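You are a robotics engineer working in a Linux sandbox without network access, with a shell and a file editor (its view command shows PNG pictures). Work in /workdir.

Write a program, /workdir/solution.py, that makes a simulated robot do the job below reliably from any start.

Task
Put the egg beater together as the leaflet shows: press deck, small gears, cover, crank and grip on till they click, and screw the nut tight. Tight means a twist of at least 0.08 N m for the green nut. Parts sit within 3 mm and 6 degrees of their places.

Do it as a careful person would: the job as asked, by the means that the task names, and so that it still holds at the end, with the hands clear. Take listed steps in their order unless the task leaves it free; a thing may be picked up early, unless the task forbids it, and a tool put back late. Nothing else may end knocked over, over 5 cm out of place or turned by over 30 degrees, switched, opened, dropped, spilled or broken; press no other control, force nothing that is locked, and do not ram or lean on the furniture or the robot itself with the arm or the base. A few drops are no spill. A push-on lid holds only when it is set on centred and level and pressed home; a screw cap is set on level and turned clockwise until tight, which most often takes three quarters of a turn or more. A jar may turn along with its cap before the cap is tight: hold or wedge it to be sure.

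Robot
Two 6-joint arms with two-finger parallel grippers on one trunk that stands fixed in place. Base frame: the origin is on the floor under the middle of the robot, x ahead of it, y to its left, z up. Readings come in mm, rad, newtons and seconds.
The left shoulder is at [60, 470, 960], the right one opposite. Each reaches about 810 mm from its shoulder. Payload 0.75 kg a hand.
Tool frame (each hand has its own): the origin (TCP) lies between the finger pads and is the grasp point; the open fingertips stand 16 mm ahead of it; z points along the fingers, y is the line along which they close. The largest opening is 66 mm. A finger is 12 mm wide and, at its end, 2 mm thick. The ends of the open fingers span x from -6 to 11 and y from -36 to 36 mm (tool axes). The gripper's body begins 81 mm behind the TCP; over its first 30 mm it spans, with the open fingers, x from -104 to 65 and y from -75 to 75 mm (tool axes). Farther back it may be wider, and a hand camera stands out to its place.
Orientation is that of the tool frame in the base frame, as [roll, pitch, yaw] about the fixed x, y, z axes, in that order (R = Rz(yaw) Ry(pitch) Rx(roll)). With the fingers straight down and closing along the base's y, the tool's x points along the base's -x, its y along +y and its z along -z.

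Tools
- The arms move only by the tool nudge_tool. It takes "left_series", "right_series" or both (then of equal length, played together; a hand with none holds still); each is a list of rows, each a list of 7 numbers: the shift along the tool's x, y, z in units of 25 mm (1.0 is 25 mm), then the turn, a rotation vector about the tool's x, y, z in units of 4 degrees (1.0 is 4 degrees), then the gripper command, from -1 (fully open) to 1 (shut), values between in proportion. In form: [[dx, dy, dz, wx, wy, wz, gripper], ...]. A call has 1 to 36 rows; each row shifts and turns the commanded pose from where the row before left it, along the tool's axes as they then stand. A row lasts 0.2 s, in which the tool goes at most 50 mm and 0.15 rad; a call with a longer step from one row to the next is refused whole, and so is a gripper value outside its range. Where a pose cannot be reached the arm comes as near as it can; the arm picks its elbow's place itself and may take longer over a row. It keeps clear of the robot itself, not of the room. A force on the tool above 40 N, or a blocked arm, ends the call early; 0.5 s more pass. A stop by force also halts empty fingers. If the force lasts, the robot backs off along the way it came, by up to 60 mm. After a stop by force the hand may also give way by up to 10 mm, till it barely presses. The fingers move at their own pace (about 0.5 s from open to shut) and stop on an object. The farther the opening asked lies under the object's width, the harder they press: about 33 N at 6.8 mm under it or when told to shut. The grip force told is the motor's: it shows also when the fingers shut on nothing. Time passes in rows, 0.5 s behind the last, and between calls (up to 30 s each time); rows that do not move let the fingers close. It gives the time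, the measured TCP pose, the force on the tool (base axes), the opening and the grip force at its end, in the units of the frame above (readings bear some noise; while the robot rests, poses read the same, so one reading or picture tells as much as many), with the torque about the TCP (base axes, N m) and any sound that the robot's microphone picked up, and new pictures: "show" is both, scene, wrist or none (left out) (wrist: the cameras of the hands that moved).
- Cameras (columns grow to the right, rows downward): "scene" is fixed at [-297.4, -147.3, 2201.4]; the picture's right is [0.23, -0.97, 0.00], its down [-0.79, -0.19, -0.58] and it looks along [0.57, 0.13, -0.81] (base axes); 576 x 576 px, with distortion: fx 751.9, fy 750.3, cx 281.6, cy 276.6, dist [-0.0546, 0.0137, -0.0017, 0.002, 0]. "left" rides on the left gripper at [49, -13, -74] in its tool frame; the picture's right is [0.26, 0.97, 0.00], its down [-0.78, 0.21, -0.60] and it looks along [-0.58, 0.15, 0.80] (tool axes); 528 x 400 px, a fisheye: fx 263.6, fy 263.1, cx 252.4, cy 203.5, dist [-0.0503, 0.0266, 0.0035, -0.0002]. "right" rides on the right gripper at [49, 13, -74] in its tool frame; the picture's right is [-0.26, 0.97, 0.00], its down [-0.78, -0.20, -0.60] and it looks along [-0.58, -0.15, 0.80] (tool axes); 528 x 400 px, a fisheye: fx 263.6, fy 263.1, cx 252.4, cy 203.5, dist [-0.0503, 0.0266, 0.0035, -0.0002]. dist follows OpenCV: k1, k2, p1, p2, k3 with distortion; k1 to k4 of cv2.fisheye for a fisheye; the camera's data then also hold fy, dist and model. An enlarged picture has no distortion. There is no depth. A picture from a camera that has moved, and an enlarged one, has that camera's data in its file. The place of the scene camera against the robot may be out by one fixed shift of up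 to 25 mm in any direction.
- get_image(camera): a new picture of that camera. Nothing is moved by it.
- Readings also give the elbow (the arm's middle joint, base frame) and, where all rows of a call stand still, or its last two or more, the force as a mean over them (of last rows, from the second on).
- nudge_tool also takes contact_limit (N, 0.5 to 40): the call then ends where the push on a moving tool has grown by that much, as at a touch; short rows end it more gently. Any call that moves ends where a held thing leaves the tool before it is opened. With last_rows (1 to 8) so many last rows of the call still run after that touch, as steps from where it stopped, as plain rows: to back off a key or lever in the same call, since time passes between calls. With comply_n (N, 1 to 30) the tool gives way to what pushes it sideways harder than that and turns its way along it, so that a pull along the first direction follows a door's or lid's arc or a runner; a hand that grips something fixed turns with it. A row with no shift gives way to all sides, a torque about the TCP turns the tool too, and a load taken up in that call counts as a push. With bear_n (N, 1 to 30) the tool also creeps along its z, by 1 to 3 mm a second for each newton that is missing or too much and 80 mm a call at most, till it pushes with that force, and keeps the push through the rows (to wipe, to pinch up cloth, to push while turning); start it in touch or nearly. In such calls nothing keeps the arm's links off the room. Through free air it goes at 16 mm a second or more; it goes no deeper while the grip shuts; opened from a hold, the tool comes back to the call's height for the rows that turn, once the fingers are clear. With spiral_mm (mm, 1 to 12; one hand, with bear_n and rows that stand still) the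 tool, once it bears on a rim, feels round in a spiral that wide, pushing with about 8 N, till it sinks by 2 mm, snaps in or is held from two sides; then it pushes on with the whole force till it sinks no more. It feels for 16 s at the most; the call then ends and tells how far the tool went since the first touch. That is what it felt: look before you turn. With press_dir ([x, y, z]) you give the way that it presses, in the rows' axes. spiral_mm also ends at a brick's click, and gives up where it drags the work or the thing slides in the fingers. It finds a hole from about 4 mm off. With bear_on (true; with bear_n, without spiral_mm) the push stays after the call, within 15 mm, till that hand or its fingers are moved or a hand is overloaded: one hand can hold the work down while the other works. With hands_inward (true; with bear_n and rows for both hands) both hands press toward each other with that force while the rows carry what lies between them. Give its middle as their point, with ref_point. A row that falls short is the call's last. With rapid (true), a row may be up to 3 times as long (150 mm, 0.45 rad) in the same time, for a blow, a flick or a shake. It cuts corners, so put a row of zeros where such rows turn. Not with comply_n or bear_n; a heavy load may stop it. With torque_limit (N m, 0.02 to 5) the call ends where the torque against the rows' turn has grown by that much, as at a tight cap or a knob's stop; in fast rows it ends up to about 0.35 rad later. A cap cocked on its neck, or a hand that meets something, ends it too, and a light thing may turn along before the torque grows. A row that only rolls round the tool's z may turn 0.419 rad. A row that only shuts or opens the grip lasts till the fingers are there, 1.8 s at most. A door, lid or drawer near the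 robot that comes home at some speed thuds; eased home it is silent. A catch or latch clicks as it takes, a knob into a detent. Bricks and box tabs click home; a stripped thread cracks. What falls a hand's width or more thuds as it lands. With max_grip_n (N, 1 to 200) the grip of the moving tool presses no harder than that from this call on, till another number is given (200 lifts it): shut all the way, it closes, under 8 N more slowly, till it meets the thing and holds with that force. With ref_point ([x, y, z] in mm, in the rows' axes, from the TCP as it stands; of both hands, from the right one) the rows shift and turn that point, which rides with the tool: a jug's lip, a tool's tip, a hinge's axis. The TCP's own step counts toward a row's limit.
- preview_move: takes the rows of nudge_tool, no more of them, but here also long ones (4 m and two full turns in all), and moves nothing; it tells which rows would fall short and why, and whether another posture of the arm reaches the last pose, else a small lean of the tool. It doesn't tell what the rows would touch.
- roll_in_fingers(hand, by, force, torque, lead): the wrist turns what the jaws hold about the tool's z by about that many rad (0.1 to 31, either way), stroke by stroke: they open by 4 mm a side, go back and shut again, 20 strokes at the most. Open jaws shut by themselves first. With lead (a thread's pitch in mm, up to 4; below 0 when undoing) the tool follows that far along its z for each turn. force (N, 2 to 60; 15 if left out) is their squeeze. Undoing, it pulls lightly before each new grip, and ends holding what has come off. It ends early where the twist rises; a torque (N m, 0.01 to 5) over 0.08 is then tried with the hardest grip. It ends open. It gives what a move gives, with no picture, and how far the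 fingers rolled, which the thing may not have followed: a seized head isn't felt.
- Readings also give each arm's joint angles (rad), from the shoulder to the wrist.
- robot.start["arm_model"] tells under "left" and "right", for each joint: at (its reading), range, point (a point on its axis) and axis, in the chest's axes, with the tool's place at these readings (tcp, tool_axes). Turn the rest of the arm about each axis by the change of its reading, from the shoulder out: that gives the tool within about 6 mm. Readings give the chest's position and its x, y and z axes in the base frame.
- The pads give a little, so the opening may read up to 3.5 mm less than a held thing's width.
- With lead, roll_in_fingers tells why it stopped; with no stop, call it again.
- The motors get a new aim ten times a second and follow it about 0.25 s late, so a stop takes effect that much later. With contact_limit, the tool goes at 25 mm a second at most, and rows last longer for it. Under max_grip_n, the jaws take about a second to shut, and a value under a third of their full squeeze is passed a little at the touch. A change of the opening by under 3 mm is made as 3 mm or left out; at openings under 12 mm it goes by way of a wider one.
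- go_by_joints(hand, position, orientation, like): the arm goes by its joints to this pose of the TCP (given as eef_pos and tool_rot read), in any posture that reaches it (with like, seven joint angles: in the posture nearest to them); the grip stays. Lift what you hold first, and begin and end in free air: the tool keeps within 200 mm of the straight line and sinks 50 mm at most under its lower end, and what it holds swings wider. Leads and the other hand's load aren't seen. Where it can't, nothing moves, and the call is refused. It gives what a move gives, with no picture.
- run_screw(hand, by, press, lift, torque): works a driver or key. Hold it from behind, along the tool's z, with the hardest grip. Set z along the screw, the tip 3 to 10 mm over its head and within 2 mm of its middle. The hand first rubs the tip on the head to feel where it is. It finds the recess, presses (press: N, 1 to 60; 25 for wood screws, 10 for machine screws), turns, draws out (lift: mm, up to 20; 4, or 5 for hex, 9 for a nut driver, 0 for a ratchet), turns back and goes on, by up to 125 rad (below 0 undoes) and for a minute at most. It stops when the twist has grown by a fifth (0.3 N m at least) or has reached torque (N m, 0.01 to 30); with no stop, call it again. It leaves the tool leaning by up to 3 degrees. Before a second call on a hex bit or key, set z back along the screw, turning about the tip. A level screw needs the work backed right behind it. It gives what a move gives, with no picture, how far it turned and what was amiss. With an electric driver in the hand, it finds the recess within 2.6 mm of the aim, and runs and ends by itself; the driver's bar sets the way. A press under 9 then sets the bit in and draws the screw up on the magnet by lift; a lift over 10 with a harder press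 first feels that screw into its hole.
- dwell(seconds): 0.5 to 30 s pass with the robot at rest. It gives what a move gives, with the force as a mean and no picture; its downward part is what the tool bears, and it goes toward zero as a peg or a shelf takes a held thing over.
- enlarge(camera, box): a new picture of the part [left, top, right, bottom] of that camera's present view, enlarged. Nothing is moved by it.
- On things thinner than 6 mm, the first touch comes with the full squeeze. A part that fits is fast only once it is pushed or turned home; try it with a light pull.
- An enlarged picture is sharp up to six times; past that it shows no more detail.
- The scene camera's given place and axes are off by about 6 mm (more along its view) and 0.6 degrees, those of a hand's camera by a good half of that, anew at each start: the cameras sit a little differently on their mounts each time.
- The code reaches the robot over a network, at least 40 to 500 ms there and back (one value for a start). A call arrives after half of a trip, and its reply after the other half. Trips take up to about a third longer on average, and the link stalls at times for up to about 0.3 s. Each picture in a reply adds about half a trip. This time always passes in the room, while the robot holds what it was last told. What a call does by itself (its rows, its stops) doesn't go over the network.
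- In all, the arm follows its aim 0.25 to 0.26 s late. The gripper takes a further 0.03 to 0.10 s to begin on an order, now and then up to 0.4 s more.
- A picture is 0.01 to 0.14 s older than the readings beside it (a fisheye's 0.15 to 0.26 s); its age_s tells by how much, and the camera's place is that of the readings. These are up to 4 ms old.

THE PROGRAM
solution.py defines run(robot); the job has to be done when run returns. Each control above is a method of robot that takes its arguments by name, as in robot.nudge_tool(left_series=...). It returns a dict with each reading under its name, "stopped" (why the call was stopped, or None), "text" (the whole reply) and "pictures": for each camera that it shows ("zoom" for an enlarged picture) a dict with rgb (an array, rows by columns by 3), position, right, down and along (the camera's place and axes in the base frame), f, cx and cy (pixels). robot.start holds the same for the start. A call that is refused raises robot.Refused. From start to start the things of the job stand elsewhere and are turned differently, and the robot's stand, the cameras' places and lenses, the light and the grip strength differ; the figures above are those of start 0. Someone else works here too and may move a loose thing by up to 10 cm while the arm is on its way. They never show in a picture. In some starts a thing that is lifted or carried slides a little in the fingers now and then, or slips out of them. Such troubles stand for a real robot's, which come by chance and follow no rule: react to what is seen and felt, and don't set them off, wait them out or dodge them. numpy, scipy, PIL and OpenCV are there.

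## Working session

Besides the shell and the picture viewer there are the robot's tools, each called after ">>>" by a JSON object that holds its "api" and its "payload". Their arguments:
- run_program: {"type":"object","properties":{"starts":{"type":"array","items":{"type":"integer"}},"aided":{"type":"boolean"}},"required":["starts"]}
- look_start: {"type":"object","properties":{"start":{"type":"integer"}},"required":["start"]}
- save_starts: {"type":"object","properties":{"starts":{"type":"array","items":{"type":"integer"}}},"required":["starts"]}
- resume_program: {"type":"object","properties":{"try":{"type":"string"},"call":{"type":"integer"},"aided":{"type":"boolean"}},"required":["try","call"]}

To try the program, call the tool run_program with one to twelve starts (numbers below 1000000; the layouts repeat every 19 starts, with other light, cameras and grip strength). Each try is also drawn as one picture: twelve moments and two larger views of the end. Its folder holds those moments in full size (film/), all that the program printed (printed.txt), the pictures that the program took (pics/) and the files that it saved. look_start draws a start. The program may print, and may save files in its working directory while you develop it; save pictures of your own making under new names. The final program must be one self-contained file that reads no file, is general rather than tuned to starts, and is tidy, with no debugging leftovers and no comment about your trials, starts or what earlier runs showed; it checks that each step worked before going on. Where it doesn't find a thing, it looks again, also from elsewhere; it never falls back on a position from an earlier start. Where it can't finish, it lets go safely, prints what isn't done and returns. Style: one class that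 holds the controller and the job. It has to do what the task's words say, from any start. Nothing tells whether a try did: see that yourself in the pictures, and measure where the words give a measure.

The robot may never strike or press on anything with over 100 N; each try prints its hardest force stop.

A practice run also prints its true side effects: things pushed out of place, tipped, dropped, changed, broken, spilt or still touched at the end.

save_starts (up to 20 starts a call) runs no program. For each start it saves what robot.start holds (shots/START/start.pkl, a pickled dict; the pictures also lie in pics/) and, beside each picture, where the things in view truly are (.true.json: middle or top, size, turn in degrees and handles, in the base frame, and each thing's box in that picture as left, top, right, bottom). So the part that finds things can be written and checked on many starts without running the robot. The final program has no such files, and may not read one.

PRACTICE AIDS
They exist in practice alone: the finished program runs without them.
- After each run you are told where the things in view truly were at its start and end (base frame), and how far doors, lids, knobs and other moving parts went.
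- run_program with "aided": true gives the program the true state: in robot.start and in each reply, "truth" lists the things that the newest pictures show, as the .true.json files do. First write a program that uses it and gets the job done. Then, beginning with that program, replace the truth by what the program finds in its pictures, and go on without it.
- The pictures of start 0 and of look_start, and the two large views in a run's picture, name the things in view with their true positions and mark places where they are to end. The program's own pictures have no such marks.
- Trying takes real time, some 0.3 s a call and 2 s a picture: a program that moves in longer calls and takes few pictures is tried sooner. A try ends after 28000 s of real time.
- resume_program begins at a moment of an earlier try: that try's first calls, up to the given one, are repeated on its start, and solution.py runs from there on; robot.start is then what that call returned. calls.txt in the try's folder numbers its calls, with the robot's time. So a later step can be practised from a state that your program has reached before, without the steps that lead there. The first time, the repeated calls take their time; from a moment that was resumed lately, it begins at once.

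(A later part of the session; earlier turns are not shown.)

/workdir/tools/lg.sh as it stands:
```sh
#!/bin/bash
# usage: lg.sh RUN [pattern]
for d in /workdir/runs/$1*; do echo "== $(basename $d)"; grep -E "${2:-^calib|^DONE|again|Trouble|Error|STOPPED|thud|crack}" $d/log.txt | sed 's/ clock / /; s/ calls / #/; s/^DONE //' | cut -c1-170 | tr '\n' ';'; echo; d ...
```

```bash
cd /workdir; tools/lg.sh 020; grep -h "home?" runs/020*/log.txt | tr '\n' ' '; echo; sed -n '/DONE grip/,$p' runs/020_start5/log.txt | cut -c1-150 | head -90
```

```text
== 020_start3
calibrated on 3234 patches that agree to 0.55 mm;whisk 147.6 #94;whisk 195.4 #135;deck 262.0 #190;drive 327.4 #243;gear 390.3 #287;the gear is not where it should be; looking again;gear 521.6 #374;cover 618.3 #457;crank 688.0 #507;the grip is not home; looking again;the grip is not seen; looking again;the grip is not seen; looking again;the grip cannot be reached; looking again;the grip is not seen; looking again;    raise Trouble(f"the {thing.kind} is not seen");job.Trouble: the grip is not seen;    if s.ntrouble>5: raise RuntimeError('too many troubles');RuntimeError: too many troubles;
== 020_start5
calibrated on 4596 patches that agree to 0.44 mm;whisk 150.1 #95;whisk 205.6 #140;deck 268.2 #190;drive 349.8 #258;gear 450.8 #333;gear 520.1 #384;cover 598.8 #442;crank 668.1 #496;grip 733.2 #534;    if abs(jy-jar0)>20: raise Trouble('jar turns');job.Trouble: jar turns;
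home? [-0.8  0.  -0.4] home? [ 0.9  0.9 -1. ] home? [ 0.7  0.8 -0.3] home? [ 0.3  0.3 -0.2] home? [-0.4 -0.3  0.1] home? [-0.1 -0.1 -0.7] home? [-0.   0.2  0.1] home? [-0.1 -0.4 -0.3] home? [-0.5 -2.3  0.8] home? [-0.5 -0.1  0.2] home? [-1.2 -0.1  0.4] home? [ 0.9 -0.8 -0. ] home? [ 0.3  0.2 -0.2] home? [ 0.6 -1.4 -0.5] home? [ 0.   0.2 -0.7] home? [ 0.  -0.   0.1] home? [ 0.2 -0.2 -0.4] home? [-0.3 -1.   0.2] 
DONE grip clock 733.2 calls 534
   TRUE grip [447.0, 35.0, 1056.0] [1040.0, 1071.0] -109.0
   TRUE jar [468.0, 83.0, 946.0] [900.0, 992.0] -162.0
CHECKPOINT grip call 534
PLAN nut left [ 45. -70.   0.] 22 -2.3
[538] s053_locate_nut 293.9 173.3 901.3 tilt 0.0 0.0 yaw 3.7 found 331/506
took the nut: 24.4 wide
[553] s054_sight_nut 465.2 91.7 1061.5 tilt 0.4 -0.3 yaw 33.6 found 236/391 133/248 405/614 508/852
[556] s055_sight_nut 464.1 93.5 1059.7 tilt 0.0 -0.1 yaw 34.3 found 228/389 110/251 413/599 523/845
CHECKPOINT hover_nut call 564
  sink565 -0.1 -0.6 7.2 r -0.2 -0.0 0.0 P0 F 0 -1 2
  sink566 1.2 -1.7 5.8 r -0.3 -0.3 -0.0 P0 F -3 0 10
  sink567 0.1 -0.8 5.8 r -0.3 -0.3 -0.0 P0 F 4 -4 2
  sink568 -1.6 -0.4 1.4 r 0.4 0.3 -0.1 P2 F -5 3 -0
  sink569 -1.2 -0.4 1.9 r 0.2 0.2 0.2 P0 F 2 -5 1
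  sink570 -1.3 -0.6 1.3 r 0.1 0.2 0.1 P2 F -4 3 6
  sink571 -1.4 -0.6 1.3 r 0.2 0.1 -0.0 P2 F -5 4 4
  sink572 -1.1 -1.2 1.2 r -0.0 -0.0 -0.1 P3 F -5 3 11
[574] s056_sight_nut 463.5 92.0 1050.6 tilt 0.0 -0.1 yaw 34.9 found 217/389 116/187 311/418 486/787
   TRUE nut [468.0, 82.0, 1059.0] [1051.0, 1067.0] -147.0
   TRUE jar [468.0, 83.0, 946.0] [900.0, 992.0] -162.0
   TRUE deck [468.0, 82.0, 1020.0] [984.0, 1056.0] -162.0
   TRUE crank [459.0, 61.0, 1046.0] [1032.0, 1060.0] -113.0
sweep left 45 95
sweep left 50 95
sweep left 55 95
sweep left 60 45
sweep right 45 -5
sweep right 50 -5
sweep right 55 -5
sweep right 60 -5
azimuths [ -3.  -8. -13. -18. -23. -28. -33. -38. -43. -48. -53. -58. -63. -68. -73. -78. -83. -88. -93. -98.] now -40.696063491431346
  st0.1 [576] 0.3 0.1 -0.1 r -0.03 -0.01 0.19 F -6 5 0 T -0.09 -0.13 0.03 w 24.4 33.0
  st0.2 [577] 0.4 0.1 -0.2 r -0.15 -0.12 -0.13 F -5 4 -0 T -0.01 -0.06 0.08 w 24.4 32.7
  st0.3 [578] 0.5 -0.1 -0.3 r -0.25 -0.23 0.15 F -6 2 -0 T -0.02 -0.08 0.12 w 24.4 33.2
     nut [468.0, 82.0, 1059.0] [1051.0, 1067.0] -175.0 jar [468.0, 82.0, 946.0] -162.0 deck -162.0 crank -113.0 hand -69
  st0.4 [580] 0.6 -0.3 -0.3 r -0.12 -0.16 -0.03 F -6 3 0 T -0.04 -0.10 0.10 w 24.4 32.7
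  st0.5 [581] 0.6 -0.2 -0.4 r -0.40 -0.23 0.28 F -4 0 1 T 0.04 -0.10 0.19 w 24.4 32.9
  st0.6 [582] 0.4 -0.5 -0.6 r -0.31 -0.20 0.11 F -6 1 -1 T -0.10 -0.10 0.19 w 24.4 32.7
     nut [468.0, 82.0, 1059.0] [1051.0, 1067.0] 156.0 jar [468.0, 82.0, 946.0] -162.0 deck -162.0 crank -113.0 hand -98
[586] s057_regrip_nut 462.4 91.6 1050.8 tilt -0.2 -0.2 yaw -21.0 found 305/501 354/616
CHECKPOINT regrip0 call 588
regrip 24.6
  st1.1 [590] -0.8 -0.1 0.0 r 0.08 0.27 0.28 F 6 -8 2 T 0.07 -0.05 0.12 w 24.6 32.9
  st1.2 [591] -0.8 -0.5 0.0 r 0.27 0.18 -0.05 F 6 -8 3 T 0.18 -0.01 0.04 w 24.6 33.5
  st1.3 [592] -0.6 -1.5 -0.4 r 0.17 -0.03 -0.22 F 5 -8 2 T 0.30 0.10 0.05 w 24.5 33.2
     nut [467.0, 83.0, 1059.0] [1051.0, 1067.0] 125.0 jar [467.0, 82.0, 946.0] -163.0 deck -163.0 crank -114.0 hand -35
  st1.4 [594] -3.1 -1.5 -0.6 r 0.51 0.08 -0.56 F 4 -6 0 T -0.04 -0.33 0.08 w 24.5 32.9
  st1.5 [595] -3.7 -2.0 -1.4 r 0.52 0.21 -0.75 F -6 2 0 T -0.02 -0.32 0.08 w 24.5 32.7
  st1.6 [596] -3.8 -2.2 -1.5 r 0.29 0.13 -0.61 F -8 3 1 T 0.07 -0.15 0.12 w 24.5 32.6
     nut [465.0, 82.0, 1058.0] [1050.0, 1067.0] 93.0 jar [464.0, 82.0, 946.0] -165.0 deck -166.0 crank -116.0 hand -67
  st1.7 [598] -4.3 -2.3 -1.6 r 0.12 0.03 -0.79 F -7 1 0 T 0.04 -0.15 0.10 w 24.5 32.3
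  st1.8 [599] -4.7 -2.5 -1.9 r 0.41 0.04 -1.05 F -8 2 0 T -0.10 -0.20 0.12 w 24.5 33.1
  st1.9 [600] -4.7 -2.3 -2.0 r -0.12 0.02 -1.27 F -10 3 0 T 0.04 -0.25 0.10 w 24.5 32.9
     nut [465.0, 83.0, 1059.0] [1050.0, 1067.0] 62.0 jar [465.0, 83.0, 946.0] -166.0 deck -166.0 crank -116.0 hand -99
[604] s058_regrip_nut 458.2 91.7 1050.7 tilt -0.1 -0.0 yaw -115.2 found 310/503 355/546
CHECKPOINT regrip1 call 605
regrip 24.8
  st2.1 [607] -0.6 0.2 0.4 r 0.08 0.23 0.00 F 7 -9 3 T 0.18 -0.05 0.05 w 24.8 32.6
  st2.2 [608] -1.2 -0.3 0.3 r 0.25 0.05 -0.13 F 5 -8 2 T 0.26 0.00 0.05 w 24.8 33.1
  st2.3 [609] -2.6 -0.9 -0.0 r 0.51 0.21 -0.25 F 4 -9 3 T 0.23 0.00 0.05 w 24.8 32.7
     nut [461.0, 82.0, 1058.0] [1050.0, 1067.0] 33.0 jar [461.0, 82.0, 946.0] -169.0 deck -169.0 crank -120.0 hand -35
  st2.4 [611] -3.0 -1.1 -0.2 r 0.44 0.00 -0.70 F 5 -7 3 T 0.19 -0.05 -0.02 w 24.6 33.1
  st2.5 [612] -3.3 -1.6 -0.7 r 0.42 0.04 -0.73 F -9 3 0 T 0.04 -0.22 0.10 w 24.6 32.9
  st2.6 [613] -2.9 -2.4 -1.0 r 0.46 0.18 -0.81 F -9 4 -0 T -0.01 -0.04 0.08 w 24.6 33.4
     nut [461.0, 82.0, 1059.0] [1051.0, 1067.0] 2.0 jar [460.0, 82.0, 947.0] -170.0 deck -170.0 crank -121.0 hand -67
  st2.7 [615] -3.5 -2.4 -1.0 r 0.38 0.17 -0.84 F -10 4 0 T 0.01 -0.13 0.06 w 24.6 33.4
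  st2.8 [616] -3.4 -2.4 -1.3 r 0.42 0.10 -0.92 F -10 4 1 T 0.02 -0.13 0.08 w 24.6 33.4
  st2.9 [617] -3.7 -2.0 -1.2 r 0.25 0.04 -0.69 F -12 4 1 T -0.01 -0.16 0.14 w 24.6 32.8
     nut [462.0, 83.0, 1059.0] [1050.0, 1067.0] -29.0 jar [461.0, 83.0, 946.0] -171.0 deck -171.0 crank -122.0 hand -99
[621] s059_regrip_nut 454.8 92.5 1050.4 tilt -0.2 -0.2 yaw 140.5 found 249/481 381/504
CHECKPOINT regrip2 call 622
regrip 24.4
  st3.1 [624] -2.4 -1.3 -0.0 r 0.30 0.20 -0.30 F 5 -9 3 T 0.19 -0.01 0.09 w 24.4 32.9
  st3.2 [625] -2.9 -0.8 0.2 r 0.04 -0.03 -0.11 F 5 -9 4 T 0.20 0.00 0.08 w 24.4 32.5
  st3.3 [626] -3.7 -2.4 -0.4 r 0.23 -0.20 -0.45 F 3 -8 2 T 0.22 0.10 0.06 w 24.4 33.0
     nut [455.0, 83.0, 1058.0] [1050.0, 1066.0] -48.0 jar [455.0, 83.0, 946.0] -176.0 deck -176.0 crank -125.0 hand -31
  st3.4 [628] -4.4 -1.8 -0.2 r 0.32 0.24 -0.73 F 4 -7 2 T 0.22 0.05 0.06 w 24.4 32.9
  st3.5 [629] -3.0 -3.0 -0.5 r 0.17 0.30 -0.47 F -10 5 -0 T 0.03 0.02 0.06 w 24.4 33.1
  st3.6 [630] -3.5 -2.6 -0.7 r -0.07 0.23 -0.59 F -8 5 1 T -0.03 -0.08 0.08 w 24.4 33.3
     nut [456.0, 83.0, 1059.0] [1050.0, 1067.0] -76.0 jar [455.0, 83.0, 947.0] -176.0 deck -177.0 crank -126.0 hand -61
  st3.7 [632] -3.8 -2.6 -1.3 r -0.15 0.19 -0.56 F -10 4 1 T -0.07 -0.07 0.11 w 24.4 32.7
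  st3.8 [633] -1.3 0.3 -1.2 r 0.24 -0.04 -0.35 F -8 5 -0 T -0.01 -0.20 0.14 w 24.4 33.4
  st3.9 [634] -1.0 0.3 -1.5 r 0.25 -0.00 -0.41 F -10 4 1 T -0.01 -0.04 0.14 w 24.4 32.7
     nut [460.0, 86.0, 1058.0] [1050.0, 1067.0] -105.0 jar [459.0, 86.0, 946.0] 178.0 deck 178.0 crank -131.0 hand -89
Traceback (most recent call last):
  File "solution.py", line 49, in run
    nut_exp(j)
    ~~~~~~~^^^
  File "solution.py", line 31, in nut_exp
```

```bash
cd /workdir; sed -n '/PLAN grip/,$p' runs/020_start3/log.txt | grep -v "_pin_\|^    \|File" | cut -c1-150 | head -70
```

```text
PLAN grip right [ 45.   0. 180.] 28 -3.8
[511] s053_locate_grip 310.3 -58.7 907.5 tilt 33.1 -46.6 yaw -54.6 found 233/434
took the grip: 17.5 wide
[524] s054_sight_grip 447.1 -12.1 1070.6 tilt -1.9 0.1 yaw 45.2 found 53/59 194/293 248/288 0/0 182/305 180/334
[528] s055_sight_grip 446.6 -12.6 1064.3 tilt 0.3 -0.5 yaw 45.2 found 53/58 200/292 181/199 0/0 134/220 205/384
  sink532 -0.1 -0.2 15.4 r -0.1 0.0 -0.0 P0 F 1 1 3
  sink533 -0.9 -0.6 9.4 r -0.1 0.5 -0.2 P0 F 5 7 2
  sink534 -0.6 -0.6 5.1 r -0.2 -0.1 0.1 P0 F 6 6 2
  sink535 -0.2 -0.4 1.0 r 0.3 0.1 -0.1 P0 F 1 -0 5
  sink536 1.4 0.3 1.7 r 0.2 -0.3 -0.0 P0 F -6 -7 -1
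  sink537 2.2 -0.8 0.7 r 0.0 -0.4 -0.1 P2 F 0 -2 10
  sink538 2.0 -0.9 0.6 r 0.1 -0.2 -0.1 P2 F -0 -2 9
  sink539 2.4 -1.1 0.3 r 0.3 -0.3 -0.2 P3 F 1 -0 12
  sink540 2.1 -1.3 0.2 r 0.2 -0.2 0.0 P4 F -0 -2 12
  sink541 1.5 -1.7 0.1 r -0.0 -0.2 -0.1 P6 F -0 -2 9
  sink542 1.0 -1.8 -0.3 r -0.1 -0.1 -0.2 P8 F 1 -0 14
   SOUND 543 heard: snap
  sink543 0.2 -1.5 -0.9 r 0.0 0.3 -0.3 P10 F -1 -3 14
[548] s056_sight_grip 447.2 -13.0 1041.4 tilt -1.4 -1.5 yaw 44.7 found 317/493 257/417 121/157 18/18 106/135 155/252
home? [-0.5 -2.3  0.8]
the grip is not home; looking again
TROUBLE at call 548 clock 756.7
the grip is not seen; looking again
TROUBLE at call 613 clock 843.0
the grip is not seen; looking again
TROUBLE at call 675 clock 947.8
the grip cannot be reached; looking again
TROUBLE at call 737 clock 1052.2
the grip is not seen; looking again
TROUBLE at call 795 clock 1150.4
Traceback (most recent call last):
job.Trouble: the grip is not seen

During handling of the above exception, another exception occurred:

Traceback (most recent call last):
RuntimeError: too many troubles
```

```bash
cd /workdir; ls; wc src/*.py tools/*.py; cat solution.py
```

```text
exp.py
pics
runs
shots
solution.py
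src
start0
tools
v
   186   1117   7397 src/a_head.py
   361   2444  17779 src/a_shapes.py
   249   1436  12436 src/b_arm.py
   105    614   5363 src/b_plan.py
   139    871   7844 src/c_cal.py
   155   1016   8368 src/c_find.py
   100    728   5607 src/d_choose.py
   209   1261  10561 src/e_hand.py
   112    544   5272 src/f_job.py
    29     84   1474 tools/ana1.py
    53    202   3552 tools/ana2.py
    29     94   1862 tools/ana3.py
    36    106   1962 tools/base.py
    11     24    423 tools/dev.py
    98    399   6298 tools/devjob.py
    31     95   2052 tools/fing.py
    57    151   3039 tools/geo.py
  1616  10031  80627 tools/job.py
    27     89   1778 tools/lay.py
    24     85   1456 tools/meas.py
    13     53    622 tools/mont.py
    28     77   1542 tools/prof.py
     3     13    154 tools/sub.py
    15     46    933 tools/t1.py
    10     31    549 tools/t2.py
    13     85    949 tools/tab.py
    15     48   1238 tools/tri.py
  3724  21744 191137 total
import sys; sys.path.insert(0,'/workdir/tools')
from devjob import *
def nut_exp(j):
    nut=j.get('nut'); deck=j.get('deck'); site=(deck,0); spec=PARTS['nut']
    h=j.persist(j.fetch,nut,site); a=j.arms[h]; o=OTHER[h]
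    j.aim(h,site)
    j.checkpoint('hover_nut')
    left=j.sink(h,*j.aligned(h,site,spec.gate-6),EASY)
    j.sight(h,nut,site,2); say_truth(j,'nut','jar','deck','crank')
    lean=np.arccos(-j.pose(h)[1][2,2]); ghost=part('nut',j.spot(site,spec.seat))
    a.load=None; j.things=[t for t in j.things if t is not nut]
    for hh in HANDS:
        for l in (45,50,55,60): print('sweep',hh,l,len(j.sweep(hh,ghost,l*DEG))*5-5)
    az=j.sweep(h,ghost,lean); j.things.append(nut); a.load=nut
    print('azimuths',np.round(np.array(az)/DEG),'now',bearing(j.pose(h)[1][:,2])/DEG)
    j.park(o)
    jar0=j.truth[NAMES['jar']][0]['yaw']
    for stroke in range(22):
        tcp,tool=j.pose(h); c=j.spot(site,nut.place[2]-TOP); a0=bearing(tool[:,2])
        span=wrap(a0-az[-1]); n=max(1,round(span/(10*DEG)))
        for k in range(1,n+1):
            R=turn(-span*k/n*UP); goal=(c+R@(tcp-c),R@tool)
            path=j.line(h,j.joints(h),[goal],18)
            cmds=[q-2.0*j.forward(h,q)[2][2]/STIFFNESS for q in j.lead(h,path)]
            ok=j.send(h,cmds)
            d,w=j.miss(h,*goal,a.hold[0])
            print(f'  st{stroke}.{k} [{j.calls}]',fmt(-d),'r',fmt(-w/DEG,2),'F',fmt(j.reading[h+'_wrist_force'],0),'T',fmt(j.reading[h+'_wrist_torque'],2),'w',j.opening(h),j.reading[h+'_grasp_force'])
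            if k%3==0 or k==n:
                j.look(h); t=j.truth[NAMES['nut']][0]; jy=j.truth[NAMES['jar']][0]['yaw']
                print('     nut',t['centre'],t['foot_top_z'],t['yaw'],'jar',j.truth[NAMES['jar']][0]['centre'],jy,'deck',j.truth[NAMES['deck']][0]['yaw'],'crank',j.truth[NAMES['crank']][0]['yaw'],'hand',round(bearing(j.pose(h)[1][:,2])/DEG))
                if abs(jy-jar0)>20: raise Trouble('jar turns')
            if not ok or any('crack' in x for x in j.sounds): raise Trouble('stop')
        a.load=None; j.set_grip(h,38)
        nut.place=j.spot(site,nut.place[2]-TOP)
        j.move(h,*[j.grasp_pose(nut,(lean,x,0)) for x in az[::-1]],step=40)
        v=j.zoom(h,np.r_[part_points(nut),nut.place+25*STAR],2)
        search([v],j.built+[nut],j.things,(3,3,0)); search([v],[nut],j.things,(0,0,3),yaws(np.pi/6,0.06))
        found=fit([v],[([nut],nut.place.copy(),[.5,.5,1,.01,.01,.05]),(j.built,nut.place.copy(),[2,2,.5,.005,.005,.03])],j.things)
        j.show('regrip',[v],[nut,*j.built],found)
        j.settle(h,*j.grasp_pose(nut,(lean,az[0],0)),0.7)
        j.checkpoint(f'regrip{stroke}')
        print('regrip',j.set_grip(h,0))
        tcp,tool=j.pose(h); a.load,a.hold=nut,((nut.place-tcp)@tool,tool.T@nut.axes)
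def run(robot):
    out=sys.stdout; sys.stdout=open('log.txt','w',buffering=1); j=Dev(robot)
    try:
        j.get_ready()
        j.assemble(); j.checkpoint('grip')
        nut_exp(j)
    except Exception: traceback.print_exc(file=sys.stdout)
    finally: j.dump(); sys.stdout.flush(); sys.stdout=out
```

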